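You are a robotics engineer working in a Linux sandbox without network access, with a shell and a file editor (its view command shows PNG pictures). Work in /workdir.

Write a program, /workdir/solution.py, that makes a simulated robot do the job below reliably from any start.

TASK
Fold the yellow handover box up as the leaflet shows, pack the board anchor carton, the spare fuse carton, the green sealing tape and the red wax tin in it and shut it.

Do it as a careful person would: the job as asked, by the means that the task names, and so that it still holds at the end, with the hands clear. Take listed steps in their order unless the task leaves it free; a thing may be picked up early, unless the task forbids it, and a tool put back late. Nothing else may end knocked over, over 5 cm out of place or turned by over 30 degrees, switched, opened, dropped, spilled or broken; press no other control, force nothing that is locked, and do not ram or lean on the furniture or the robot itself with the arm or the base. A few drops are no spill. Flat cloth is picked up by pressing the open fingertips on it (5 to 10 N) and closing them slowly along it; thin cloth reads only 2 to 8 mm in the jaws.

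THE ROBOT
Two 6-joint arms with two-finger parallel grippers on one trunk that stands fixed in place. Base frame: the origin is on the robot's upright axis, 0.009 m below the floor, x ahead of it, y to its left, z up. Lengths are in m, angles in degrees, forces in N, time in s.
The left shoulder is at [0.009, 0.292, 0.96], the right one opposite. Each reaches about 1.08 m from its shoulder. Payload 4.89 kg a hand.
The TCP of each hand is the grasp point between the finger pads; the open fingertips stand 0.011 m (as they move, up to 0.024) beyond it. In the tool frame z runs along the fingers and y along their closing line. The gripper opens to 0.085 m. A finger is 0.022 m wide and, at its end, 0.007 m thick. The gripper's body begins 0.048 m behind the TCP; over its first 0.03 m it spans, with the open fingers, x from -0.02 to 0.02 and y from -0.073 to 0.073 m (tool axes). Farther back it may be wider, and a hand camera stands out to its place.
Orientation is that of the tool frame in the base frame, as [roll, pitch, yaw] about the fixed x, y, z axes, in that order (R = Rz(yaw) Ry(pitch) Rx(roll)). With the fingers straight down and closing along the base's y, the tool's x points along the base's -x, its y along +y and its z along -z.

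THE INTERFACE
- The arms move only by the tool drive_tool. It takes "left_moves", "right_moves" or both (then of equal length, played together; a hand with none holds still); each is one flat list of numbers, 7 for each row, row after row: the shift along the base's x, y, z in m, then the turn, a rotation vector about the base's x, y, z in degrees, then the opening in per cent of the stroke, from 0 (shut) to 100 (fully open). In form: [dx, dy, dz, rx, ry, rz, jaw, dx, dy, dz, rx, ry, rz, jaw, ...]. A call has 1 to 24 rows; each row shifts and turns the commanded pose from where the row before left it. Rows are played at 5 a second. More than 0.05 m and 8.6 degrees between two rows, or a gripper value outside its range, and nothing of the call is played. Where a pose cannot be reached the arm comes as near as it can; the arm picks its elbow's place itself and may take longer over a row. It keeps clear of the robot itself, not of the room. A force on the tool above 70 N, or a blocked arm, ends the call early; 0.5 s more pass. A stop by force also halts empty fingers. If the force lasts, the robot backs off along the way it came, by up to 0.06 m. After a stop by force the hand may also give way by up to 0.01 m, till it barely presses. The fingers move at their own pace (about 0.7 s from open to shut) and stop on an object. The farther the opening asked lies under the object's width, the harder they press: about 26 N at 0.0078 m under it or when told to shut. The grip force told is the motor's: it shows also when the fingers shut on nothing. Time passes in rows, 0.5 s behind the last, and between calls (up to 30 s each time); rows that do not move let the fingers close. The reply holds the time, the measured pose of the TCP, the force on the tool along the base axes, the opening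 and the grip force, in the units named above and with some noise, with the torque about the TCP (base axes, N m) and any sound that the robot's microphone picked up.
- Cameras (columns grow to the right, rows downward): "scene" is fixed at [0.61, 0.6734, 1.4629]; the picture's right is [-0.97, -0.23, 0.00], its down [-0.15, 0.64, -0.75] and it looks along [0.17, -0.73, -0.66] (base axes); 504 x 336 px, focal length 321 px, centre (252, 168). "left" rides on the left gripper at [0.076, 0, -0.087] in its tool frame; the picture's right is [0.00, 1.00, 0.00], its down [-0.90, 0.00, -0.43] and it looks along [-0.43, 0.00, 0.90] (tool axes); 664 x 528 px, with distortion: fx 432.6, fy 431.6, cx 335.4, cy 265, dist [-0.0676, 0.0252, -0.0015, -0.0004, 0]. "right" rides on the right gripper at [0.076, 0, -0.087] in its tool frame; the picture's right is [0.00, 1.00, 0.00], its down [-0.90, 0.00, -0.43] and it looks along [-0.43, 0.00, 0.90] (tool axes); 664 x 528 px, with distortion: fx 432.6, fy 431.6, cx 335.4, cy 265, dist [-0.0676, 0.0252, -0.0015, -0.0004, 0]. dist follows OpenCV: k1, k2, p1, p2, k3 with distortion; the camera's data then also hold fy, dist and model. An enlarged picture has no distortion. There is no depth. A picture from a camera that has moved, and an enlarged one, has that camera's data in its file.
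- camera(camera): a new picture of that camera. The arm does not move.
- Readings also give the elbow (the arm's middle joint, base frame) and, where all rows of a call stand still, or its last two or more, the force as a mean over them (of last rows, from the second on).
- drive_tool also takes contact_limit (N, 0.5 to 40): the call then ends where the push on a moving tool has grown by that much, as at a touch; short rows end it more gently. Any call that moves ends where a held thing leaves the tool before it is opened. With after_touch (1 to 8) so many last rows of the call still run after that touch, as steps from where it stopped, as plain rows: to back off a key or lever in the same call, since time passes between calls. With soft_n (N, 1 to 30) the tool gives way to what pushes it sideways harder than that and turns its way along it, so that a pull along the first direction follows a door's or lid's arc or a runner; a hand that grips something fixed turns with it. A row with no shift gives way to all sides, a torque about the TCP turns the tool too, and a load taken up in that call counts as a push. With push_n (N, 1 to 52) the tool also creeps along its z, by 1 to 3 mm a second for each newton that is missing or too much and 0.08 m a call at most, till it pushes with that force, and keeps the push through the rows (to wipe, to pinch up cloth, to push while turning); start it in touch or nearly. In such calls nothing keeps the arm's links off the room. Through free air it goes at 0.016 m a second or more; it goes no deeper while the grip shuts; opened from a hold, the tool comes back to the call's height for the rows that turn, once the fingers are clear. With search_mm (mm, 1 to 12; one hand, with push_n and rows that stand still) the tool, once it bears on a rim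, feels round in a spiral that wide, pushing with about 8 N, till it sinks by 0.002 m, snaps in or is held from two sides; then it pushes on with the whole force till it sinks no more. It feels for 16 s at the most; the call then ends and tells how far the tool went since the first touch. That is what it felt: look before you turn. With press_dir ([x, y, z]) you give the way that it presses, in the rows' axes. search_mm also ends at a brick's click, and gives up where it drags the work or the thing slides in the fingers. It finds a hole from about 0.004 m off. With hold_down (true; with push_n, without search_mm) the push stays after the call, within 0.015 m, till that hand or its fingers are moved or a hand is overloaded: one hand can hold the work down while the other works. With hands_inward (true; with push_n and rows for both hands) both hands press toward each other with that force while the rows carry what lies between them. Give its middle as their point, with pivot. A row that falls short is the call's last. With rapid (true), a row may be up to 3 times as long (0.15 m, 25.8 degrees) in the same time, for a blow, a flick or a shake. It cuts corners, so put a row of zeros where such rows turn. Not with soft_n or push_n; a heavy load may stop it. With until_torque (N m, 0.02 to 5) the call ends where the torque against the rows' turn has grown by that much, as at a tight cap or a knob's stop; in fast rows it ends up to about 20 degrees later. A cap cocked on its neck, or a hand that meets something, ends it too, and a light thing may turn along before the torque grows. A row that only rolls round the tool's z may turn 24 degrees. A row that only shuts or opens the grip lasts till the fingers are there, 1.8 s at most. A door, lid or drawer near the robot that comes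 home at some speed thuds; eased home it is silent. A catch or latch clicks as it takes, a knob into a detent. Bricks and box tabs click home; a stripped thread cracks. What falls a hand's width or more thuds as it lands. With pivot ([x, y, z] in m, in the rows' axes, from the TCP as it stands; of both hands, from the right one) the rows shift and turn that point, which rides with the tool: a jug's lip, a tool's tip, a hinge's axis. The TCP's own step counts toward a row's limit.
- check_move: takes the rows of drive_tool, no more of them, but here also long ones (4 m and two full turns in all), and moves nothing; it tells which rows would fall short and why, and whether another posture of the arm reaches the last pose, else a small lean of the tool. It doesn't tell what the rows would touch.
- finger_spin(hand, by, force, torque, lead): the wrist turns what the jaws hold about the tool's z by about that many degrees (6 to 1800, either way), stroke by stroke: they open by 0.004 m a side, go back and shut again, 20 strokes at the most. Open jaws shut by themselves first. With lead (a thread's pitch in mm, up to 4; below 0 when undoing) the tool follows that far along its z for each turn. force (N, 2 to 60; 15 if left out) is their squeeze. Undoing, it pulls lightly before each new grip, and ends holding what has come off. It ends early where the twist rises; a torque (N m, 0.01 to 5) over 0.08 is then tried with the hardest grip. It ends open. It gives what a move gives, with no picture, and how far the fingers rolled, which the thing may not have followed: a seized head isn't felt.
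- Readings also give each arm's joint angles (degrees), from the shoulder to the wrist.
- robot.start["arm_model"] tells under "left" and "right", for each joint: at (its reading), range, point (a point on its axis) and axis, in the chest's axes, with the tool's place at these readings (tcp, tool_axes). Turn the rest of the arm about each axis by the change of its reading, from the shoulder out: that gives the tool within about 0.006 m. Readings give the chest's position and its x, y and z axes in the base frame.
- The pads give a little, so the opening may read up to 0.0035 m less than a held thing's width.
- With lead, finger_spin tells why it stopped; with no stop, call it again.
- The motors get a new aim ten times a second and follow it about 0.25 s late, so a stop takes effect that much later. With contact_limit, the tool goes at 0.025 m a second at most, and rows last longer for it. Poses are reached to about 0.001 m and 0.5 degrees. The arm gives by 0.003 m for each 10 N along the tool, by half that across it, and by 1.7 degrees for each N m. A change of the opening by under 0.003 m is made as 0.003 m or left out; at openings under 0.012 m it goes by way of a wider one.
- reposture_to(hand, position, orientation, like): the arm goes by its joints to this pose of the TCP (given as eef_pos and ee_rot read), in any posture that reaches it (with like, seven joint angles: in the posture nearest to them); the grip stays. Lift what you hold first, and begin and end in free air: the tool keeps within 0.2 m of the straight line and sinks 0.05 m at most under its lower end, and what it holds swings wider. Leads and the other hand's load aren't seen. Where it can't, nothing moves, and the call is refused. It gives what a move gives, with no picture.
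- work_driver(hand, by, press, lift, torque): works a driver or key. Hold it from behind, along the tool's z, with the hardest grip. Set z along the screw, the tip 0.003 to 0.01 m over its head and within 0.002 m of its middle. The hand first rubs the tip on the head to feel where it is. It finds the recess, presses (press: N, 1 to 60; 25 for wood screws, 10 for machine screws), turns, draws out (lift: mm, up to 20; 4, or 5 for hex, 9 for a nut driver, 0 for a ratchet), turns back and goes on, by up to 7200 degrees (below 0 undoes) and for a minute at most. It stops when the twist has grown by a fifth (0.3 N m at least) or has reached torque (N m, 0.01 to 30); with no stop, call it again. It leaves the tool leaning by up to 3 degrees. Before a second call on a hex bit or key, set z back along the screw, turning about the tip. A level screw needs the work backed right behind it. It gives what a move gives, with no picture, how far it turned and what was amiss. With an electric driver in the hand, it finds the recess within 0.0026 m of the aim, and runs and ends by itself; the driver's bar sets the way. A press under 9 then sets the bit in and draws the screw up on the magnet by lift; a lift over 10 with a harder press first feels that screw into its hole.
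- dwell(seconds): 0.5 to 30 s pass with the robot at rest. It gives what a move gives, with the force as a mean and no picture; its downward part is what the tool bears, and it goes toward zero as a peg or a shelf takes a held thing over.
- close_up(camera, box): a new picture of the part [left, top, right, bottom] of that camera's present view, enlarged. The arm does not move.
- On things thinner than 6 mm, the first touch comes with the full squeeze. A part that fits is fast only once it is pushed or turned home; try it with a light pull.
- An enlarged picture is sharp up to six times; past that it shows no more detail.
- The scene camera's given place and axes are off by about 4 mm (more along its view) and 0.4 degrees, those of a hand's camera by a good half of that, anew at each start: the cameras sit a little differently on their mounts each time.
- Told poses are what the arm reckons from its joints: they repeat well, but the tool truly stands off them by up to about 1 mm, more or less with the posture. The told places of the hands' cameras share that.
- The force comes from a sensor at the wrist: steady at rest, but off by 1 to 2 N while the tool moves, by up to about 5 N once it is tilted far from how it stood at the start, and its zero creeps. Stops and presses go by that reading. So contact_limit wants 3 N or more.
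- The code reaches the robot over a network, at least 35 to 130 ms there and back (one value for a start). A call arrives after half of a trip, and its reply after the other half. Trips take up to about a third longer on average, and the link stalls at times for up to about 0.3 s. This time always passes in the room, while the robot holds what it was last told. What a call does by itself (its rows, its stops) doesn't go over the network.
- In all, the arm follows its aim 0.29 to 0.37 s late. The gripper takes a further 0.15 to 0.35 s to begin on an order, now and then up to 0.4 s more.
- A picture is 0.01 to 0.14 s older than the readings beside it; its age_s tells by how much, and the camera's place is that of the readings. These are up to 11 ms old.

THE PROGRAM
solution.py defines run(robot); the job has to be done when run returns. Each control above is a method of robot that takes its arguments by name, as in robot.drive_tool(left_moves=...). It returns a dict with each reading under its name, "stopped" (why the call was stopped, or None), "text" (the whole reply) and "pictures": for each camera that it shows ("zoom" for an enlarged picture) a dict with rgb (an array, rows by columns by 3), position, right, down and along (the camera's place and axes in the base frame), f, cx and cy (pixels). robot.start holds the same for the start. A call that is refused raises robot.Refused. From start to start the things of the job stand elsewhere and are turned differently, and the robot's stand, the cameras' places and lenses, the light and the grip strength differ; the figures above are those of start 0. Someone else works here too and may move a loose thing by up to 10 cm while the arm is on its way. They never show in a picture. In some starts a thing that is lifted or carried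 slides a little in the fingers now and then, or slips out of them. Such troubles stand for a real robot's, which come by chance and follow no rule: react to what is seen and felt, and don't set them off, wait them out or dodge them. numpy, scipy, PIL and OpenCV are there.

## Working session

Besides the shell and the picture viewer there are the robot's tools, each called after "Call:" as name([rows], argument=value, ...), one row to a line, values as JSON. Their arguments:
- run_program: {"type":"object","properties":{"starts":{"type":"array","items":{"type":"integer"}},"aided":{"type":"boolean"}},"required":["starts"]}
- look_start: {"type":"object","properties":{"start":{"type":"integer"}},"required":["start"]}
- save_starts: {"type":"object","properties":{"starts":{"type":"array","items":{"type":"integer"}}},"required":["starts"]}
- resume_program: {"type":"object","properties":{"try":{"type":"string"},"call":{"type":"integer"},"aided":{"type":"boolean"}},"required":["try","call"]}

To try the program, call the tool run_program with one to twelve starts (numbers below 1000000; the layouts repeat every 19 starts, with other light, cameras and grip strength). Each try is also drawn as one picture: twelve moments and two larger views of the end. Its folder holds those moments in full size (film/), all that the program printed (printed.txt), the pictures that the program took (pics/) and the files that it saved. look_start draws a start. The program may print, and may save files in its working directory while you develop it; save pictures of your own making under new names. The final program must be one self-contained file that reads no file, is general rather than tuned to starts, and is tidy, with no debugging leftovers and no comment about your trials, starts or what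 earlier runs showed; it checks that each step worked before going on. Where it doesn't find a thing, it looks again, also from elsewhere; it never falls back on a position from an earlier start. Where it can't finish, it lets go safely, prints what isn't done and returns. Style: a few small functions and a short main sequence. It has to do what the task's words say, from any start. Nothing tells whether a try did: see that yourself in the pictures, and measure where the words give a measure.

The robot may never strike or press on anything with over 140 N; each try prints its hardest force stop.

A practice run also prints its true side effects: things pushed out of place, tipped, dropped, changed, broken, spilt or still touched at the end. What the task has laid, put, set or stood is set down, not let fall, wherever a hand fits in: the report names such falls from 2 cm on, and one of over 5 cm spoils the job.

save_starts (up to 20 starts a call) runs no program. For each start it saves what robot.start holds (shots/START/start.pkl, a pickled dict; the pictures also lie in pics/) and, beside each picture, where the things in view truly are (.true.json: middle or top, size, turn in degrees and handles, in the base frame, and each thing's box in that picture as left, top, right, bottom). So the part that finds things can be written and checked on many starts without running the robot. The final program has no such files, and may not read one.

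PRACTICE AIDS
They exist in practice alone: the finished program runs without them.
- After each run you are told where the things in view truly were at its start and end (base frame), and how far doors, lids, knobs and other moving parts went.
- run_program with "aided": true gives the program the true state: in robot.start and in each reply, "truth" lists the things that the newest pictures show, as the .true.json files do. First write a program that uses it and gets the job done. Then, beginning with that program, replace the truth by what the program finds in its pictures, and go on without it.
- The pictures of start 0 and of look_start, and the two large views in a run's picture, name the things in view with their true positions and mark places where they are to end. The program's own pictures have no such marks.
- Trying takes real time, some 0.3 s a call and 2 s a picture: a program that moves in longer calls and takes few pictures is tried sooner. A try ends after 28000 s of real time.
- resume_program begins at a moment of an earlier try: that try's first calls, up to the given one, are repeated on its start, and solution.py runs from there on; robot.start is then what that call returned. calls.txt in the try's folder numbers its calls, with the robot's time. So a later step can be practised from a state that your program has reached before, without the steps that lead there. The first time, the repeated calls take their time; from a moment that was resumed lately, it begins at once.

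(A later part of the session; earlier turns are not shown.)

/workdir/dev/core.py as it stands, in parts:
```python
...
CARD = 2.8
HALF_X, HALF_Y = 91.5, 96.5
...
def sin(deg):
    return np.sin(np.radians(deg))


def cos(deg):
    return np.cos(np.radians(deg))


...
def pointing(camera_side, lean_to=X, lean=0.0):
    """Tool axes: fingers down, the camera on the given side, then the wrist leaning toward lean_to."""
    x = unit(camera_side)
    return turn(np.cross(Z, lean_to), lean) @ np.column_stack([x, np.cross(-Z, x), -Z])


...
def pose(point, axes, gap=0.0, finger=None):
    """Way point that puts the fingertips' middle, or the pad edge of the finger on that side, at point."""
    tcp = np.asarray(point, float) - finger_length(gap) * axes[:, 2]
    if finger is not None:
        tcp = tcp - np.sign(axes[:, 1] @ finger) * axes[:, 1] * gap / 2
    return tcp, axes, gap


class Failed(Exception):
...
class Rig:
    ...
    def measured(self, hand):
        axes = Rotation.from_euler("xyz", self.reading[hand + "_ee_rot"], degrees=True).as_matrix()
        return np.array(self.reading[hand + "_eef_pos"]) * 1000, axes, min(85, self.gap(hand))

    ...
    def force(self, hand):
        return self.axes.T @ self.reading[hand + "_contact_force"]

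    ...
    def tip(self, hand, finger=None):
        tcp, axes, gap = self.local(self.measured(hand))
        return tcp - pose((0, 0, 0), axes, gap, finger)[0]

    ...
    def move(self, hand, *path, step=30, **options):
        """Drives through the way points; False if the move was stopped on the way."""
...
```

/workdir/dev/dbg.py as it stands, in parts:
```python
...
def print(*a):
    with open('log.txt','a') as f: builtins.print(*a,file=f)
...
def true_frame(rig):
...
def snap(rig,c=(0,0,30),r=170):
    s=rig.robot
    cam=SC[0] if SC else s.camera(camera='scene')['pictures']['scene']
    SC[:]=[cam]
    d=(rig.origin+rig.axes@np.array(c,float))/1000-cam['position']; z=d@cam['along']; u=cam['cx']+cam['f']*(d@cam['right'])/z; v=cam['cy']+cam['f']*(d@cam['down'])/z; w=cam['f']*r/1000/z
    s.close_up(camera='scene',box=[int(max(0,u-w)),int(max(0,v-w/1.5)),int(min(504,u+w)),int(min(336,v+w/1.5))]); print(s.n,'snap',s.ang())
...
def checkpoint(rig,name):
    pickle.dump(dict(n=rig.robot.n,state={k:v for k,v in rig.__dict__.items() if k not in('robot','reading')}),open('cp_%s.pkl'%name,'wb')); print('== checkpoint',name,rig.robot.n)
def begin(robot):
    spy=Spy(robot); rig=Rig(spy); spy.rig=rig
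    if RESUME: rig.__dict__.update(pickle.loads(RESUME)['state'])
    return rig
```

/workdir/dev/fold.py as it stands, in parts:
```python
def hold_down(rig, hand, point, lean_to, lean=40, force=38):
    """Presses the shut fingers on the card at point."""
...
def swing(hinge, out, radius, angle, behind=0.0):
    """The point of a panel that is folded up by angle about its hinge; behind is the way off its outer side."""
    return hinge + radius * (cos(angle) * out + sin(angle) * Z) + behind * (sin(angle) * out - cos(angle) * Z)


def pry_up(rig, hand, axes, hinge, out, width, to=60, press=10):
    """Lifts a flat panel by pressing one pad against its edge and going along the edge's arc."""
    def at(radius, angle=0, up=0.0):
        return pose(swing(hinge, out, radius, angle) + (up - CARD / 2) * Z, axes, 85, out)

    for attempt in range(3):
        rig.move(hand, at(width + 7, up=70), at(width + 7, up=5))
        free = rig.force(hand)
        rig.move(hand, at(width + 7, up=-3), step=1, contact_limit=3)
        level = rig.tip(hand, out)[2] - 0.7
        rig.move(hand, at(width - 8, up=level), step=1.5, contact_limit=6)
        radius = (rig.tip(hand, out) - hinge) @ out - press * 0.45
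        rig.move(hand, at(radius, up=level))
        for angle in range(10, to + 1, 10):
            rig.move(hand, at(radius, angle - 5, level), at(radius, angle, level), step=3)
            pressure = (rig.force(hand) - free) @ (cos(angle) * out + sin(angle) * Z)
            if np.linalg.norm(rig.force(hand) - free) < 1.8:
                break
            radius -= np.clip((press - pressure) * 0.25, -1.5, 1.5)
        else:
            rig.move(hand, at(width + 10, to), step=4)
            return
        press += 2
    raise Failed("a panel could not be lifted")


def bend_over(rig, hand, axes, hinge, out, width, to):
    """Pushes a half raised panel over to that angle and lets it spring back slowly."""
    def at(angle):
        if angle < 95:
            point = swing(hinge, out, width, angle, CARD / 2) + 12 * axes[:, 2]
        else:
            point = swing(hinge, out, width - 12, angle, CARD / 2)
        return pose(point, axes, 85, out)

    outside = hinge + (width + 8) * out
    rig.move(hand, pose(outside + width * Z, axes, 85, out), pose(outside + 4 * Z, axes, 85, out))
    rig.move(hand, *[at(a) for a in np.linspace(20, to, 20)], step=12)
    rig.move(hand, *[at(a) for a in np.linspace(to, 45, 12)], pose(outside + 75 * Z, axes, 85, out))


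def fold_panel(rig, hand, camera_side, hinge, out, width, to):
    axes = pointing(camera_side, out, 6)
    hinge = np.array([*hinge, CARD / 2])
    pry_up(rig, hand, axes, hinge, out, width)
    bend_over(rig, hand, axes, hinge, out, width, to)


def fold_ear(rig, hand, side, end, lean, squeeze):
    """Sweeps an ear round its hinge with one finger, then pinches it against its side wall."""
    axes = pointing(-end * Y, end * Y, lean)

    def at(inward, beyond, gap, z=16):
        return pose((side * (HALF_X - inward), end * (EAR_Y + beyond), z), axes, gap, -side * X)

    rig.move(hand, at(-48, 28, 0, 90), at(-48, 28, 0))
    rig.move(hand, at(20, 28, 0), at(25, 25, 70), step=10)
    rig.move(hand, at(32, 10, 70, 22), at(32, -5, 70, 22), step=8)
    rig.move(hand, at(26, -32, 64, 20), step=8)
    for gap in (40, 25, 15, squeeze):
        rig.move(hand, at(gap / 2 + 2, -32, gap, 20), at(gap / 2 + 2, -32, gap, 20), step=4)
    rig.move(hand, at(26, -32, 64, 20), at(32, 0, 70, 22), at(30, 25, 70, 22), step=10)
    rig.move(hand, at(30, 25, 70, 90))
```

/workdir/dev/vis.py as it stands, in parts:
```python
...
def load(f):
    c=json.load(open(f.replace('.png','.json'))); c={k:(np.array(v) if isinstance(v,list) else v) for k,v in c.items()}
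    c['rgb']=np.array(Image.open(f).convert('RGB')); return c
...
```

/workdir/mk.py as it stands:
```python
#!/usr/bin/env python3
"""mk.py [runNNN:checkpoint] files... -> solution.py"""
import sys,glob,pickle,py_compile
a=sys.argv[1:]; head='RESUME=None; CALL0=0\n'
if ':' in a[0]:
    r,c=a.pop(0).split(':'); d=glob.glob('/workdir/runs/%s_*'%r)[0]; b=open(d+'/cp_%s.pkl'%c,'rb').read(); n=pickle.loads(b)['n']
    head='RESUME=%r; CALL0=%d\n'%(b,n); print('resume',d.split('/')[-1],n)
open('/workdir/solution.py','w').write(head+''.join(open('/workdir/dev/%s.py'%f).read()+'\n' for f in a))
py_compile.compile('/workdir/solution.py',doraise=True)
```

Call:
run_program(starts=[7], aided=true)

```text
start 7: the program ran to its end; ended at 114 s after 83 calls; force stops 0; side effects: none; picture: runs/014_start7/film.png
truly, at the start (base frame, m): yellow handover box middle [0.736, 0.188, 0.739], turned 10.0 degrees; board anchor carton middle [0.86, -0.182, 0.76], turned -172.0 degrees; yellow handover box inside top [0.735, 0.189, 0.741], turned 10.0 degrees; spare fuse carton middle [0.942, -0.078, 0.76], turned -166.0 degrees; green sealing tape middle [0.844, -0.097, 0.759], turned -169.0 degrees; red wax tin middle [0.958, -0.163, 0.76], turned -169.0 degrees; yellow handover box lid middle [0.695, 0.426, 0.739], turned to 0.0 degrees (shut 90.0, open 0.0); yellow handover box back wall middle [0.715, 0.309, 0.739], turned to -0.0 degrees (shut 90.0, open 0.0); yellow handover box left lid wing middle [0.588, 0.411, 0.739], turned to 0.0 degrees (shut 90.0, open 0.0); yellow handover box left back ear middle [0.599, 0.289, 0.739], turned to 0.0 degrees (shut 90.0, open 0.0); yellow handover box right lid wing middle [0.801, 0.447, 0.739], turned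 to 0.0 degrees (shut 90.0, open 0.0); yellow handover box lid flap middle [0.676, 0.537, 0.739], turned to 0.0 degrees (shut 90.0, open 0.0); yellow handover box right back ear middle [0.831, 0.328, 0.739], turned to 0.0 degrees (shut 90.0, open 0.0); yellow handover box left front ear middle [0.64, 0.047, 0.739], turned to -0.0 degrees (shut 90.0, open 0.0); yellow handover box left side middle [0.619, 0.168, 0.739], turned to 0.0 degrees (shut 90.0, open 0.0); yellow handover box inner wall middle [0.766, 0.008, 0.739], turned to -0.0 degrees (shut 90.0, open 0.0)
truly, at the end (base frame, m): yellow handover box middle [0.734, 0.184, 0.739], turned 6.0 degrees; board anchor carton middle [0.86, -0.182, 0.76], turned -172.0 degrees; yellow handover box inside top [0.734, 0.185, 0.741], turned 6.0 degrees; spare fuse carton middle [0.942, -0.078, 0.76], turned -166.0 degrees; green sealing tape middle [0.844, -0.097, 0.759], turned -169.0 degrees; red wax tin middle [0.958, -0.163, 0.76], turned -169.0 degrees; yellow handover box front wall middle [0.746, 0.061, 0.739], turned to 0.0 degrees (shut 90.0, open 0.0); yellow handover box wall top middle [0.749, 0.031, 0.739], turned to -0.0 degrees (shut 90.0, open 0.0); yellow handover box inner wall middle [0.752, 0.002, 0.739], turned to -0.0 degrees (shut 90.0, open 0.0); yellow handover box left side middle [0.616, 0.172, 0.74], turned to 0.7 degrees (shut 90.0, open 0.0); yellow handover box right side middle [0.852, 0.195, 0.739], turned to 0.0 degrees (shut 90.0, open 0.0); yellow handover box left front ear middle [0.628, 0.05, 0.74], turned to 0.0 degrees (shut 90.0, open 0.0); yellow handover box right front ear middle [0.863, 0.073, 0.739], turned to 0.0 degrees (shut 90.0, open 0.0); yellow handover box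 left lid wing middle [0.603, 0.417, 0.739], turned to 0.0 degrees (shut 90.0, open 0.0); yellow handover box left back ear middle [0.605, 0.294, 0.74], turned to 0.0 degrees (shut 90.0, open 0.0); yellow handover box back wall middle [0.722, 0.306, 0.739], turned to -0.0 degrees (shut 90.0, open 0.0)
truly, parts that move: yellow handover box lid turns from 90 (shut) to 0 (open) degrees: 0 at the start, 0 to 0 on the way, 0 at the end; yellow handover box back wall turns from 90 (shut) to 0 (open) degrees: -0 at the start, -0 to -0 on the way, -0 at the end; yellow handover box left lid wing turns from 90 (shut) to 0 (open) degrees: 0 at the start, 0 to 0 on the way, 0 at the end; yellow handover box left back ear turns from 90 (shut) to 0 (open) degrees: 0 at the start, 0 to 0 on the way, 0 at the end; yellow handover box right lid wing turns from 90 (shut) to 0 (open) degrees: 0 at the start, 0 to 0 on the way, 0 at the end; yellow handover box lid flap turns from 90 (shut) to 0 (open) degrees: 0 at the start, 0 to 0 on the way, 0 at the end; yellow handover box right back ear turns from 90 (shut) to 0 (open) degrees: 0 at the start, 0 to 0 on the way, 0 at the end; yellow handover box left front ear turns from 90 (shut) to 0 (open) degrees: -0 at the start, -0 to -0 on the way, 0 at the end
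```

```bash
cd /workdir && ./lg
```

```text
3 snap | -0,0,1 y0.0 t0 
== A
4 R -170.5,-49.4,8.6 g0 F -1.1,-0.8,2.7 | -0,0,1 y0.0 t0  
5 R -170.3,-49.6,4.6 g0 F -1.7,-0.6,2.9 | -0,0,1 y0.0 t0  
6 R -170.5,-49.6,2.6 g0 F -2.2,-0.0,4.6 | -0,0,1 y0.0 t0  
7 R -170.5,-49.7,2.6 g0 F 1.0,1.2,10.2 | -0,0,1 y0.0 t0  
8 R -170.5,-49.7,2.6 g0 F 0.3,0.0,20.5 | -0,0,1 y0.0 t0  
9 R -170.5,-49.6,2.6 g0 F 2.0,-0.7,36.8 | -0,0,1 y0.0 t0  
10 R -170.7,-49.6,63.3 g0 F -2.2,-1.3,1.8 | -0,0,1 y0.0 t0  
11 R -0.4,-49.7,11.0 g0 F -1.8,-0.4,2.3 | -0,0,1 y0.0 t0  
12 R -0.6,-49.8,7.1 g0 F -1.6,-0.4,2.1 | -0,0,1 y0.0 t0  
13 R -0.5,-50.0,5.6 g0 F -1.6,0.4,3.6 | -0,0,1 y0.0 t0  
14 R -0.9,-50.1,5.2 g0 F -1.5,-0.9,8.2 | -0,0,1 y0.0 t0  
15 R -0.8,-50.1,5.0 g0 F 0.6,0.1,17.0 | -0,0,1 y0.0 t0  
16 R -0.8,-50.1,5.1 g0 F 4.3,0.1,30.9 | -0,0,1 y0.0 t0  
17 L -108.3,59.8,4.6 g85 F -0.3,0.2,0.5 | -1,0,1 y0.0 t0  
18 L -101.6,60.2,4.2 g85 F -4.5,0.7,0.8 | -1,0,1 y0.0 t0  
19 L -100.8,60.2,3.7 g86 F -10.3,0.3,2.0 | -0,0,1 y-1.0 t0  
20 L -99.0,60.9,3.6 g86 F -13.2,4.4,2.1 | 1,-1,1 y-1.0 t0  
21 L -118.1,199.8,154.3 g85 F 0.8,-0.5,0.2 | 1,-1,1 y-1.0 t0  
22 R -0.7,-50.1,66.7 g0 F -1.3,-0.2,1.8 | -1,-1,1 y-1.0 t0  
23 snap | -1,-1,1 y-1.0 t0 
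== C
24 R -171.2,-49.2,10.8 g0 F -1.3,-0.3,2.9 | -0,0,1 y0.0 t0  
25 R -171.2,-49.1,7.0 g0 F -1.9,-0.1,2.6 | -0,0,1 y0.0 t0  
26 R -171.2,-49.2,7.0 g0 F -3.0,-0.3,7.0 | -0,0,1 y0.0 t0  
27 R -171.3,-49.1,6.9 g0 F -2.5,-1.7,13.1 | -0,0,1 y0.0 t0  
28 R -171.3,-49.2,7.0 g0 F -0.9,-0.8,23.4 | -0,0,1 y0.0 t0  
29 R -171.3,-49.5,7.1 g0 F 1.6,-1.2,40.3 | -0,0,1 y0.0 t0  
30 R -171.2,-49.4,67.0 g0 F -2.5,-0.5,2.2 | -0,0,1 y0.0 t0  
31 R -0.3,-49.5,14.3 g0 F -2.3,-0.1,2.7 | -0,0,1 y0.0 t0  
32 R -0.8,-49.7,10.3 g0 F -1.6,-0.5,2.6 | -0,0,1 y0.0 t0  
33 R -1.2,-49.6,9.9 g0 F -1.1,-0.8,5.6 | -0,0,1 y0.0 t0  
34 R -1.2,-49.7,9.5 g0 F -1.6,-1.4,11.3 | -0,0,1 y0.0 t0  
35 R -1.2,-49.6,9.5 g0 F -0.7,-0.4,17.4 | -0,0,1 y0.0 t0  
36 R -1.3,-49.7,9.3 g0 F 2.8,-0.1,31.2 | -0,0,1 y0.0 t0  
37 L -108.2,60.5,4.5 g85 F 0.0,0.0,1.0 | -0,0,1 y0.0 t0  
38 L -100.8,60.3,3.9 g85 F -4.1,1.0,2.9 | -0,0,1 y0.0 t0  
39 L -100.6,60.2,3.5 g86 F -10.6,2.1,4.8 | -0,0,1 y0.0 t0  
40 L -98.0,61.0,3.6 g86 F -12.8,2.7,3.4 | 1,-1,1 y-1.0 t0  
41 L -117.3,201.1,154.1 g85 F 0.3,0.2,0.2 | 1,-1,1 y-1.0 t0 ls=1 
42 R -1.3,-49.5,69.8 g0 F -1.8,-0.2,1.9 | -0,-1,1 y-1.0 t0 ls=1 
43 snap | -0,-1,1 y-1.0 t0 ls=1
== B
44 R -170.5,-50.5,5.6 g0 F -1.4,-0.3,1.0 | 0,0,1 y0.0 t0 ls=1 
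45 R -170.7,-50.7,2.0 g0 F -0.5,-0.0,1.4 | 0,0,1 y0.0 t0 ls=1 
46 R -171.4,-50.4,1.1 g0 F -0.8,-1.4,4.6 | 0,0,1 y0.0 t0 ls=1 
47 R -171.4,-50.4,1.1 g0 F -2.9,-1.7,10.2 | 0,0,1 y0.0 t0 ls=1 
48 R -171.4,-50.4,1.1 g0 F -1.5,-0.8,20.0 | 0,0,1 y0.0 t0 ls=1 
49 R -171.4,-50.4,1.0 g0 F -0.2,-2.5,35.7 | 0,0,1 y0.0 t0 ls=1 
50 R -171.1,-49.9,61.7 g0 F -1.0,-0.5,0.6 | 0,0,1 y0.0 t0 ls=1 
51 R -0.5,-50.4,9.1 g0 F -1.5,0.0,1.0 | 0,0,1 y0.0 t0 ls=1 
52 R -0.2,-50.8,4.9 g0 F -0.4,-0.0,1.6 | 0,0,1 y0.0 t0 ls=1 
53 R -1.0,-50.6,3.7 g0 F 0.5,-0.5,3.2 | 0,0,1 y0.0 t0 ls=1 
54 R -1.0,-50.8,3.3 g0 F 0.7,0.8,8.0 | 0,0,1 y0.0 t0 ls=1 
55 R -1.0,-50.7,3.1 g0 F -0.8,0.4,15.1 | 0,0,1 y0.0 t0 ls=1 
56 R -1.1,-50.8,2.9 g0 F 1.3,-0.4,28.5 | 0,0,1 y0.0 t0 ls=1 
57 L -107.2,60.5,4.3 g85 F -0.6,-0.1,2.9 | 0,0,1 y0.0 t0 ls=1 
58 L -101.1,60.6,4.0 g85 F -4.6,-1.4,2.9 | 0,0,1 y0.0 t0 ls=1 
59 L -100.8,60.6,3.7 g86 F -10.7,0.6,3.4 | 0,0,1 y0.0 t0 ls=1 
60 L -97.9,61.7,3.4 g86 F -14.0,3.8,2.9 | 2,-1,1 y-1.0 t0  
61 L -117.0,201.3,153.8 g85 F -0.1,-0.2,-0.5 | 2,-1,1 y-1.0 t0 ls=1 
62 R -0.6,-50.6,64.3 g0 F -1.3,0.3,0.2 | -1,-1,1 y-1.0 t0 ls=1 
63 snap | -1,-1,1 y-1.0 t0 ls=1
== D
64 R -171.3,-51.3,7.2 g0 F -1.2,-0.8,1.3 | -0,-0,1 y0.0 t0 ls=1 
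65 R -171.4,-51.5,4.0 g0 F -0.7,-0.7,1.2 | -0,-0,1 y0.0 t0 ls=1 
66 R -171.2,-51.4,3.5 g0 F -1.7,-1.0,6.0 | -0,-0,1 y0.0 t0 ls=1 
67 R -171.1,-51.4,3.4 g0 F -1.4,-2.4,12.1 | -0,-0,1 y0.0 t0 ls=1 
68 R -171.2,-51.4,3.5 g0 F -1.4,-2.3,21.7 | -0,-0,1 y0.0 t0 ls=1 
69 R -171.2,-51.4,3.5 g0 F -2.3,-2.9,37.4 | -0,-0,1 y0.0 t0 ls=1 
70 R -170.9,-51.1,63.2 g0 F -0.7,0.3,0.7 | -0,-0,1 y0.0 t0 ls=1 
71 R -0.9,-51.1,10.3 g0 F -0.8,0.6,1.2 | -0,-0,1 y0.0 t0 ls=1 
72 R -0.9,-51.0,6.6 g0 F -0.7,-0.3,1.6 | -0,-0,1 y0.0 t0 ls=1 
73 R -0.9,-51.0,6.4 g0 F 1.0,-1.2,4.5 | -0,-0,1 y0.0 t0 ls=1 
74 R -0.9,-51.0,6.3 g0 F 1.6,0.7,9.7 | -0,-0,1 y0.0 t0 ls=1 
75 R -0.9,-51.0,6.2 g0 F 1.7,-0.4,16.7 | -0,-0,1 y0.0 t0 ls=1 
76 R -1.0,-51.0,5.7 g0 F 3.8,-1.0,30.1 | -0,-0,1 y0.0 t0 ls=1 
77 L -107.1,60.6,4.3 g85 F 0.1,0.3,2.6 | -0,-0,1 y0.0 t0 ls=1 
78 L -100.7,60.5,4.2 g85 F -4.8,-0.0,2.9 | -0,-0,1 y0.0 t0 ls=1 
79 L -100.4,60.4,3.9 g86 F -10.3,0.9,4.7 | -0,-0,1 y0.0 t0 ls=1 
80 L -98.0,61.3,3.7 g86 F -13.5,3.0,3.5 | 2,-0,1 y-1.0 t0 ls=1 
81 L -117.0,201.2,153.4 g85 F 0.1,-0.3,0.3 | 2,-0,1 y-1.0 t0 ls=1 
82 R -0.9,-51.4,66.8 g0 F -0.6,0.3,0.0 | -0,-0,1 y-1.0 t0 ls=1 
83 snap | -0,-0,1 y-1.0 t0 ls=1
```

```bash
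cd /workdir && tail -16 runs/011_start7/log.txt; python3 - <<'EOF'
import json,glob
f=glob.glob('/workdir/shots/7/pics/*scene*.true.json')[0]
d=json.load(open(f))
for t in (d if isinstance(d,list) else d.get('things',d)):
    if 'box' in t['name']: print(t)
EOF
```

```text
70 r48.8 Fr10.8 Ft4.1 22 l tip -68.4,40.4,38.6 err -3.5,0.4,1.7 F -8.4,2.4,8.3 T 0.06,0.46,-0.16 op 85.6 | 1,0,1 y9 t0 ls=63
80 r49.4 Fr10.8 Ft4.0 23 l tip -59.2,40.3,42.0 err -2.3,0.3,2.4 F -6.8,1.2,9.7 T 0.11,0.50,-0.12 op 85.6 | 1,0,1 y9 t0 ls=74
 25 l tip -121.9,39.6,71.1 err -0.5,-0.4,-0.4 F -0.1,-0.6,0.2 T 0.10,-0.01,0.00 op 85.2 | 1,0,1 y9 t0 ls=35
60 28 l tip -124.7,40.4,30.0 err -1.4,0.3,-1.5 F -1.5,0.8,0.0 T 0.01,0.02,-0.05 op 0.0 | 1,0,1 y9 t0 ls=54
rest 30 | 1,0,1 y9 t0 ls=35
90 33 l tip -104.3,40.4,42.3 err -1.9,0.4,-1.0 F -3.9,0.8,0.5 T 0.03,0.10,-0.02 op 0.0 | 1,0,1 y9 t0 ls=84
rest 35 | 1,0,1 y9 t0 ls=40
110 38 l tip -86.7,40.5,44.1 err -1.7,0.4,0.4 F -3.9,-0.0,-0.4 T -0.03,0.08,-0.08 op 0.0 | 1,0,1 y9 t0 ls=105
rest 40 | 1,-1,1 y9 t0 ls=52
130 44 l tip -69.2,40.6,38.0 err -0.8,0.6,1.2 F -3.0,0.1,1.3 T 0.02,0.05,-0.06 op 0.0 | 1,-1,1 y9 t0 ls=126
rest 46 | 1,-1,1 y9 t0 ls=63
150 50 l tip -58.8,40.8,28.7 err -2.2,0.7,3.5 F -7.6,1.4,6.2 T -0.01,-0.07,-0.07 op 0.0 | 1,-1,1 y9 t0 lbe=-11 lfe=-12 ls=141
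rest 52 | 1,-1,1 y9 t0 lbe=-1 lfe=-1 ls=73
165 56 l tip -56.5,40.9,25.0 err -4.0,0.9,7.0 F -12.1,1.9,15.4 T -0.01,0.17,-0.04 op 0.0 | 1,-1,1 y9 t0 lbe=-25 lfe=-25 ls=146
rest 58 | 1,-1,1 y9 t0 lbe=-10 lfe=-10 ls=80
rest 59 | 1,-1,1 y9 t0 lbe=-10 lfe=-10 ls=80
{'name': 'yellow handover box', 'centre': [0.736, 0.188, 0.739], 'size': [0.183, 0.193, 0.003], 'yaw': 10.0, 'tilt': 0, 'foot_top_z': [0.738, 0.741], 'box': [129, 139, 239, 221]}
{'name': 'yellow handover box inside', 'top': [0.735, 0.189, 0.741], 'size': [0.156, 0.156], 'yaw': 10.0}
{'name': 'yellow handover box lid', 'centre': [0.695, 0.426, 0.739], 'moves': 'turns', 'axis': [0.99, 0.17, 0.0], 'pivot': [0.711, 0.335, 0.739], 'now': 0.0, 'shut_open': [90.0, 0.0], 'box': [99, 93, 189, 151]}
{'name': 'yellow handover box back wall', 'centre': [0.715, 0.309, 0.739], 'moves': 'turns', 'axis': [0.99, 0.17, 0.0], 'pivot': [0.72, 0.283, 0.739], 'now': -0.0, 'shut_open': [90.0, 0.0], 'box': [121, 127, 200, 165]}
{'name': 'yellow handover box left lid wing', 'centre': [0.588, 0.411, 0.739], 'handles': [[0.57, 0.42, 0.739]], 'moves': 'turns', 'axis': [-0.17, 0.99, 0.0], 'pivot': [0.609, 0.411, 0.739], 'now': 0.0, 'shut_open': [90.0, 0.0], 'box': [97, 113, 122, 151]}
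{'name': 'yellow handover box left back ear', 'centre': [0.599, 0.289, 0.739], 'handles': [[0.605, 0.313, 0.739]], 'moves': 'turns', 'axis': [0.99, 0.17, 0.0], 'pivot': [0.603, 0.26, 0.739], 'now': 0.0, 'shut_open': [90.0, 0.0], 'box': [110, 152, 128, 172]}
{'name': 'yellow handover box right lid wing', 'centre': [0.801, 0.447, 0.739], 'handles': [[0.815, 0.462, 0.739]], 'moves': 'turns', 'axis': [0.17, -0.99, 0.0], 'pivot': [0.781, 0.44, 0.739], 'now': 0.0, 'shut_open': [90.0, 0.0], 'box': [162, 92, 195, 127]}
{'name': 'yellow handover box lid flap', 'centre': [0.676, 0.537, 0.739], 'handles': [[0.674, 0.552, 0.739]], 'moves': 'turns', 'axis': [0.99, 0.17, 0.0], 'pivot': [0.68, 0.516, 0.739], 'now': 0.0, 'shut_open': [90.0, 0.0], 'box': [100, 87, 158, 111]}
{'name': 'yellow handover box right back ear', 'centre': [0.831, 0.328, 0.739], 'handles': [[0.823, 0.35, 0.739]], 'moves': 'turns', 'axis': [0.99, 0.17, 0.0], 'pivot': [0.837, 0.3, 0.739], 'now': 0.0, 'shut_open': [90.0, 0.0], 'box': [191, 121, 218, 139]}
{'name': 'yellow handover box left front ear', 'centre': [0.64, 0.047, 0.739], 'handles': [[0.654, 0.027, 0.739]], 'moves': 'turns', 'axis': [-0.99, -0.17, 0.0], 'pivot': [0.634, 0.076, 0.739], 'now': -0.0, 'shut_open': [90.0, 0.0], 'box': [139, 220, 172, 248]}
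{'name': 'yellow handover box left side', 'centre': [0.619, 0.168, 0.739], 'moves': 'turns', 'axis': [-0.17, 0.99, 0.0], 'pivot': [0.646, 0.172, 0.739], 'now': 0.0, 'shut_open': [90.0, 0.0], 'box': [114, 166, 162, 226]}
{'name': 'yellow handover box inner wall', 'centre': [0.766, 0.008, 0.739], 'handles': [[0.769, -0.01, 0.739]], 'moves': 'turns', 'axis': [-0.99, -0.17, 0.0], 'pivot': [0.762, 0.034, 0.739], 'now': -0.0, 'shut_open': [90.0, 0.0], 'box': [176, 205, 264, 258]}
```

```bash
cd /workdir && cat geo.py | head -40; cat dev/vis.py; python3 - <<'EOF'
import json,glob,numpy as np
print('st  cx   cy   yaw | dist from R pan: base(0,-50) farfront(91,-93) lid(0,250) | from L pan: farfront(140,-150) innerwall(0,-206) | board(box frame) | items maxR')
for s in range(19):
    T={}
    for f in glob.glob('/workdir/shots/%d/pics/*.true.json'%s):
        d=json.load(open(f))
        for t in (d if isinstance(d,list) else d.get('things',d)): T[t['name']]=t
    b=T['yellow handover box']; c=np.array(b['centre'][:2]); a=np.radians(b['yaw']); R=np.array([[np.cos(a),-np.sin(a)],[np.sin(a),np.cos(a)]])
    W=lambda x,y:c+R@[x/1000,y/1000]
    dR=lambda p:np.linalg.norm(p-[0.06,-0.42]); dL=lambda p:np.linalg.norm(p-[0.06,0.42])
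    it=[np.array(T[k]['centre'][:2]) for k in ('board anchor carton','spare fuse carton','green sealing tape','red wax tin') if k in T]
    print('%2d %.2f %5.2f %4.0f | %.2f %.2f %.2f | %.2f %.2f | %s %d | %.2f %.2f'%(s,*c,b['yaw'],dR(W(0,-50)),dR(W(91,-93)),dR(W(0,250)),dL(W(140,-150)),dL(W(0,-206)),np.round(R.T@(np.mean(it,0)-c),2),len(it),max(map(dR,it)),max(map(dL,it))),[k for k in T if 'box' not in k and k not in ('board anchor carton','spare fuse carton','green sealing tape','red wax tin')])
EOF
```

```text
import json,numpy as np,collections
acc=collections.defaultdict(list)
for i in range(19):
    d={}
    for c in ['scene','left','right']:
        for x in json.load(open(f'shots/{i}/pics/000_{c}.true.json'))['things']: d[x['name']]=x
    b=d['yellow handover box']; c=np.array(b['centre'])
    # yaw from centre-line parts
    P=[c[:2]]
    for n in ['back wall','front wall','wall top','inner wall','lid','lid flap']:
        x=d.get('yellow handover box '+n)
        if x: P+= [x['pivot'][:2],x['centre'][:2]]
    P=np.array(P); m=P.mean(0); u=np.linalg.svd(P-m)[2][0]; u*=np.sign(u[1])
    R=np.array([[u[1],u[0],0],[-u[0],u[1],0],[0,0,1]])
    for n,x in d.items():
        if 'pivot' in x:
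            acc[n[20:],'pivot'].append(R.T@(np.array(x['pivot'])-c))
            acc[n[20:],'centre'].append(R.T@(np.array(x['centre'])-c))
            if 'handles' in x: acc[n[20:],'h'].append(R.T@(np.array(x['handles'][0])-c))
    it=np.mean([d[n]['centre'] for n in ['board anchor carton','spare fuse carton','green sealing tape','red wax tin']],0)
    print(i,c,round(np.degrees(np.arctan2(-u[0],u[1])),1),'bearing',round(np.degrees(np.arctan2(c[1],c[0])),1),'board in box frame',(R.T@(it-c)).round(3), 'r',np.hypot(c[0],c[1]).round(3))
for k in sorted(acc): print(k,len(acc[k]),(np.mean(acc[k],0)*1000).round(1),(np.std(acc[k],0)*1000).round(1))
import json,numpy as np,cv2
from PIL import Image
def load(f):
    c=json.load(open(f.replace('.png','.json'))); c={k:(np.array(v) if isinstance(v,list) else v) for k,v in c.items()}
    c['rgb']=np.array(Image.open(f).convert('RGB')); return c
def proj(c,P):
    d=np.asarray(P,float)-c['position']; z=d@c['along']; x=d@c['right']/z; y=d@c['down']/z
    if 'dist' in c:
        k1,k2,p1,p2,k3=c['dist']; r=x*x+y*y; g=1+k1*r+k2*r*r+k3*r**3
        x,y=x*g+2*p1*x*y+p2*(r+2*x*x),y*g+p1*(r+2*y*y)+2*p2*x*y
    return np.stack([c['cx']+c['f']*x,c['cy']+c.get('fy',c['f'])*y],-1)
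def rect(c,o,B,xs,ys,z=0):
    X,Y=np.meshgrid(xs,ys,indexing='ij'); P=o+X[...,None]*B[:,0]+Y[...,None]*B[:,1]+z*B[:,2]
    uv=(proj(c,P)-0.5).astype(np.float32)
    return cv2.remap(c['rgb'],uv[...,0],uv[...,1],cv2.INTER_CUBIC)
st  cx   cy   yaw | dist from R pan: base(0,-50) farfront(91,-93) lid(0,250) | from L pan: farfront(140,-150) innerwall(0,-206) | board(box frame) | items maxR
 0 0.76 -0.01  -22 | 0.77 0.80 1.02 | 1.00 0.88 | [ 0.12 -0.36] 4 | 0.74 1.11 ['spares board']
 1 0.82  0.12  -19 | 0.90 0.92 1.15 | 0.97 0.85 | [ 0.15 -0.38] 4 | 0.86 1.10 ['spares board']
 2 0.82  0.29    2 | 1.01 1.06 1.22 | 0.95 0.84 | [ 0.11 -0.41] 4 | 0.98 1.10 []
 3 0.78  0.20   13 | 0.92 0.99 1.08 | 0.95 0.87 | [ 0.03 -0.34] 4 | 0.93 1.05 ['spares board']
 4 0.79  0.20    9 | 0.94 1.00 1.11 | 0.96 0.87 | [-0.05 -0.33] 4 | 0.85 0.99 ['spares board']
 5 0.77  0.38   29 | 1.05 1.13 1.18 | 0.91 0.83 | [-0.21 -0.49] 4 | 0.86 1.02 ['spares board']
 6 0.73  0.34    6 | 0.98 1.03 1.20 | 0.85 0.75 | [ 0.03 -0.4 ] 4 | 0.89 0.93 []
 7 0.74  0.19   10 | 0.88 0.95 1.06 | 0.91 0.83 | [ 0.11 -0.34] 4 | 0.95 1.07 []
 8 0.78  0.08  -18 | 0.84 0.87 1.09 | 0.96 0.85 | [ 0.12 -0.36] 4 | 0.78 1.08 ['spares board']
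 9 0.73  0.30  -16 | 0.95 0.96 1.22 | 0.82 0.69 | [ 0.16 -0.36] 4 | 0.87 0.94 ['spares board']
10 0.83  0.19   10 | 0.96 1.03 1.12 | 1.00 0.92 | [-0.04 -0.31] 4 | 0.89 1.02 ['spares board']
11 0.77  0.31   20 | 0.99 1.06 1.15 | 0.91 0.83 | [-0.08 -0.42] 4 | 0.90 0.99 ['spares board']
12 0.78  0.25   24 | 0.97 1.05 1.09 | 0.94 0.88 | [-0.17 -0.41] 4 | 0.83 1.00 ['spares board']
13 0.80  0.03    1 | 0.84 0.90 1.01 | 1.03 0.95 | [ 0.03 -0.41] 4 | 0.83 1.18 ['spares board']
14 0.82 -0.03    5 | 0.84 0.92 0.98 | 1.09 1.02 | [-0.03 -0.35] 4 | 0.83 1.17 ['spares board']
15 0.78  0.36    8 | 1.03 1.08 1.23 | 0.90 0.79 | [ 0.03 -0.47] 4 | 0.94 1.03 []
16 0.73  0.38    1 | 1.01 1.05 1.25 | 0.84 0.72 | [ 0.1  -0.41] 4 | 0.93 0.95 ['spares board']
17 0.81  0.14  -11 | 0.90 0.94 1.14 | 0.97 0.86 | [ 0.19 -0.42] 4 | 0.92 1.19 []
18 0.71  0.39   20 | 1.01 1.07 1.19 | 0.85 0.76 | [-0.03 -0.48] 4 | 0.92 1.00 []
```

View /workdir/runs/014_start7/film.png

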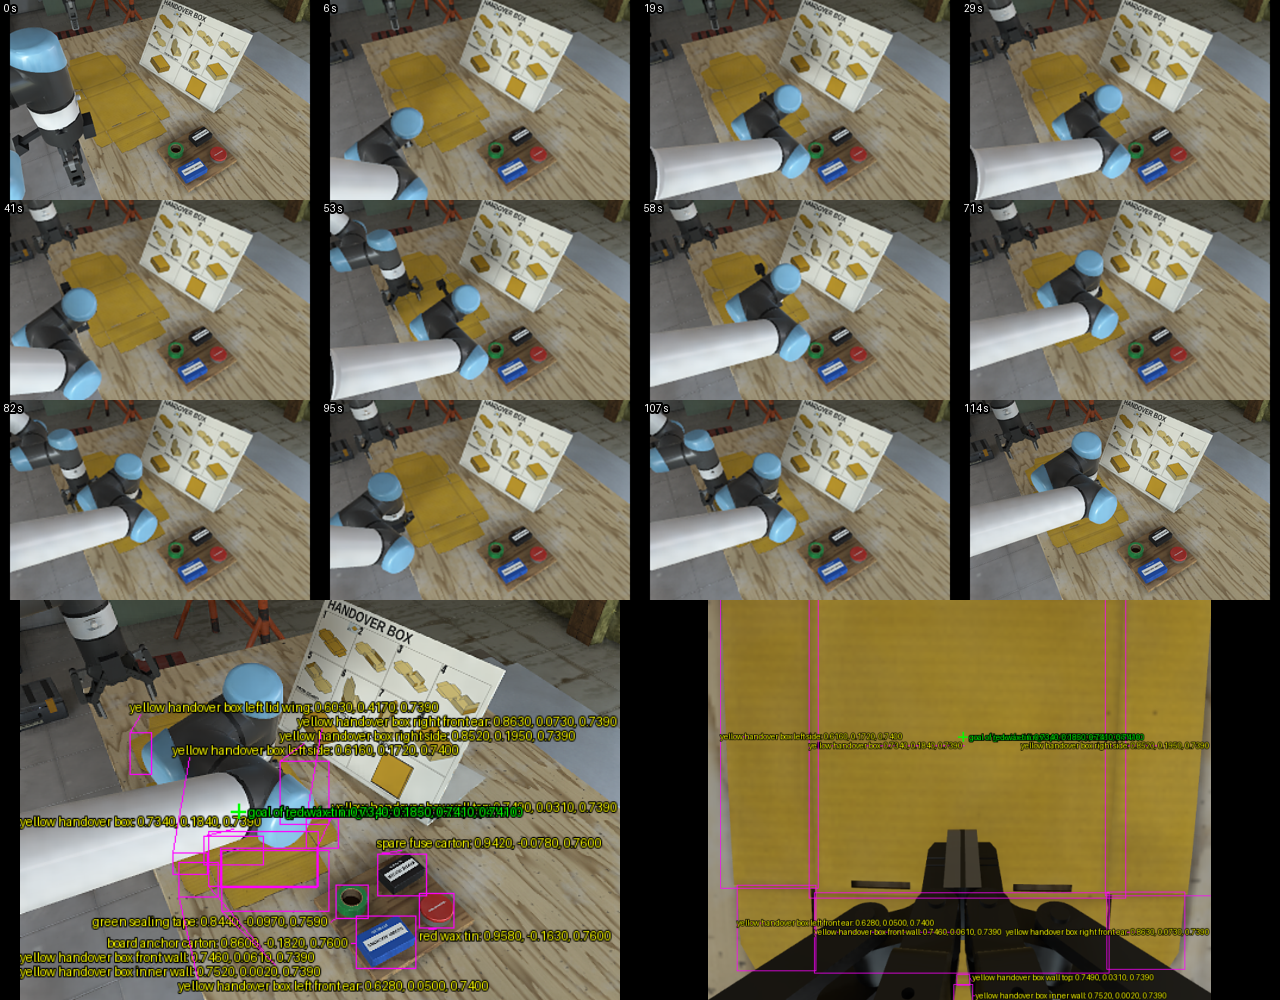

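```bash
cd /workdir && python3 - <<'EOF'
import re
s=open('dev/fold.py').read()
a=s.index('def pry_up'); b=s.index('def bend_over')
s=s[:a]+'''def pry_up(rig, hand, axes, hinge, out, width, to=60, press=10):
    """Lifts a flat panel by pressing one pad against its edge and going along the edge's arc."""
    def at(radius, angle=0, up=0.0):
        return pose(swing(hinge, out, radius, angle) + (up - CARD / 2) * Z, axes, 85, out)

    for attempt in range(3):
        rig.move(hand, at(width + 7, up=70), at(width + 7, up=5))
        free = rig.force(hand)
        rig.move(hand, at(width + 7, up=-2), step=3)
        level = rig.tip(hand, out)[2] - 0.5
        radius = width
        rig.move(hand, at(width + 7, up=level), at(radius, up=level), step=3)
        while (rig.force(hand) - free) @ out < press - 1.5 and radius > width - 12:
            radius -= min(3, (press - (rig.force(hand) - free) @ out) * 0.45)
            rig.move(hand, at(radius, up=level))
        for angle in range(10, to + 1, 10):
            rig.move(hand, at(radius, angle - 5, level), at(radius, angle, level), step=3)
            pressure = (rig.force(hand) - free) @ (cos(angle) * out + sin(angle) * Z)
            if np.linalg.norm(rig.force(hand) - free) < 1.8:
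                break
            radius -= np.clip((press - pressure) * 0.25, -1.5, 1.5)
        else:
            rig.move(hand, at(width + 10, to), step=4)
            return
        press += 2
    raise Failed("a panel could not be lifted")


'''+s[b:]
s=s.replace("for gap in (40, 25, 15, squeeze):","for gap in (40, squeeze):")
open('dev/fold.py','w').write(s)
EOF
cat > dev/x1.py <<'EOF'
def run(robot):
    rig=begin(robot); true_frame(rig); snap(rig)
    hold_down(rig,'right',(0,-50),-Y)
    L=pointing(Y,-X,6)
    rig.move('left',pose((-160,60,60),L,85,-X),pose((-160,60,4),L,85,-X))
    print('holder',rig.force('right'))
    rig.move('left',pose((-160,60,-4),L,85,-X),step=2,contact_limit=4)
    print('holder',rig.force('right'))
    rig.aim['right']=rig.measured('right') if rig.force('right')[2]<15 else rig.aim['right']
    hold_down(rig,'right',(0,-50),-Y)
    for s,to in ((-1,168),(1,176)):
        fold_panel(rig,'left',Y,(s*HALF_X,45),s*X,52,to); snap(rig)
    checkpoint(rig,'sides')
    for s,g in ((1,22),(-1,16)):
        true_frame(rig); snap(rig,(s*90,100,30),80)
        fold_ear(rig,'left',s,1,30,g); snap(rig)
    checkpoint(rig,'backears')
EOF
./mk.py core fold dbg x1
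```

```text
(no output)
```

Call:
run_program(starts=[7], aided=true)

```text
start 7: the program ran to its end; ended at 126 s after 80 calls; force stops 0; side effects: spares is still touched; picture: runs/015_start7/film.png
truly, at the start (base frame, m): yellow handover box middle [0.736, 0.188, 0.739], turned 10.0 degrees; board anchor carton middle [0.86, -0.182, 0.76], turned -172.0 degrees; yellow handover box inside top [0.735, 0.189, 0.741], turned 10.0 degrees; spare fuse carton middle [0.942, -0.078, 0.76], turned -166.0 degrees; green sealing tape middle [0.844, -0.097, 0.759], turned -169.0 degrees; red wax tin middle [0.958, -0.163, 0.76], turned -169.0 degrees; yellow handover box lid middle [0.695, 0.426, 0.739], turned to 0.0 degrees (shut 90.0, open 0.0); yellow handover box back wall middle [0.715, 0.309, 0.739], turned to -0.0 degrees (shut 90.0, open 0.0); yellow handover box left lid wing middle [0.588, 0.411, 0.739], turned to 0.0 degrees (shut 90.0, open 0.0); yellow handover box left back ear middle [0.599, 0.289, 0.739], turned to 0.0 degrees (shut 90.0, open 0.0); yellow handover box right lid wing middle [0.801, 0.447, 0.739], turned to 0.0 degrees (shut 90.0, open 0.0); yellow handover box lid flap middle [0.676, 0.537, 0.739], turned to 0.0 degrees (shut 90.0, open 0.0); yellow handover box right back ear middle [0.831, 0.328, 0.739], turned to 0.0 degrees (shut 90.0, open 0.0); yellow handover box left front ear middle [0.64, 0.047, 0.739], turned to -0.0 degrees (shut 90.0, open 0.0); yellow handover box left side middle [0.619, 0.168, 0.739], turned to 0.0 degrees (shut 90.0, open 0.0); yellow handover box inner wall middle [0.766, 0.008, 0.739], turned to -0.0 degrees (shut 90.0, open 0.0)
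truly, at the end (base frame, m): yellow handover box middle [0.736, 0.187, 0.739], turned 10.0 degrees; board anchor carton middle [0.86, -0.182, 0.76], turned -172.0 degrees; yellow handover box inside top [0.736, 0.189, 0.741], turned 10.0 degrees; spare fuse carton middle [0.942, -0.078, 0.76], turned -166.0 degrees; green sealing tape middle [0.844, -0.097, 0.759], turned -169.0 degrees; red wax tin middle [0.958, -0.163, 0.76], turned -169.0 degrees; yellow handover box front wall middle [0.757, 0.066, 0.739], turned to 0.0 degrees (shut 90.0, open 0.0); yellow handover box left back ear middle [0.649, 0.269, 0.773], turned to 85.1 degrees (shut 90.0, open 0.0); yellow handover box wall top middle [0.762, 0.036, 0.739], turned to -0.0 degrees (shut 90.0, open 0.0); yellow handover box left side middle [0.638, 0.17, 0.765], turned to 73.4 degrees (shut 90.0, open 0.0); yellow handover box right side middle [0.832, 0.204, 0.765], turned to 76.5 degrees (shut 90.0, open 0.0); yellow handover box left front ear middle [0.652, 0.049, 0.763], turned to -14.5 degrees (shut 90.0, open 0.0); yellow handover box inner wall middle [0.767, 0.007, 0.739], turned to -0.0 degrees (shut 90.0, open 0.0); yellow handover box right front ear middle [0.862, 0.087, 0.763], turned to -19.2 degrees (shut 90.0, open 0.0); yellow handover box back wall middle [0.715, 0.309, 0.739], turned to 0.0 degrees (shut 90.0, open 0.0); yellow handover box left lid wing middle [0.587, 0.41, 0.739], turned to 0.0 degrees (shut 90.0, open 0.0)
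truly, parts that move: yellow handover box lid turns from 90 (shut) to 0 (open) degrees: 0 at the start, 0 to 0 on the way, 0 at the end; yellow handover box back wall turns from 90 (shut) to 0 (open) degrees: -0 at the start, -0 to -0 on the way, 0 at the end; yellow handover box left lid wing turns from 90 (shut) to 0 (open) degrees: 0 at the start, 0 to 0 on the way, 0 at the end; yellow handover box left back ear turns from 90 (shut) to 0 (open) degrees: 0 at the start, -25.1 to 164 on the way, 85.1 at the end; yellow handover box right lid wing turns from 90 (shut) to 0 (open) degrees: 0 at the start, 0 to 0 on the way, 0 at the end; yellow handover box lid flap turns from 90 (shut) to 0 (open) degrees: 0 at the start, 0 to 0 on the way, 0 at the end; yellow handover box right back ear turns from 90 (shut) to 0 (open) degrees: 0 at the start, -27.9 to 158 on the way, 83.4 at the end; yellow handover box left front ear turns from 90 (shut) to 0 (open) degrees: -0 at the start, -25.1 to -0 on the way, -14.5 at the end
```

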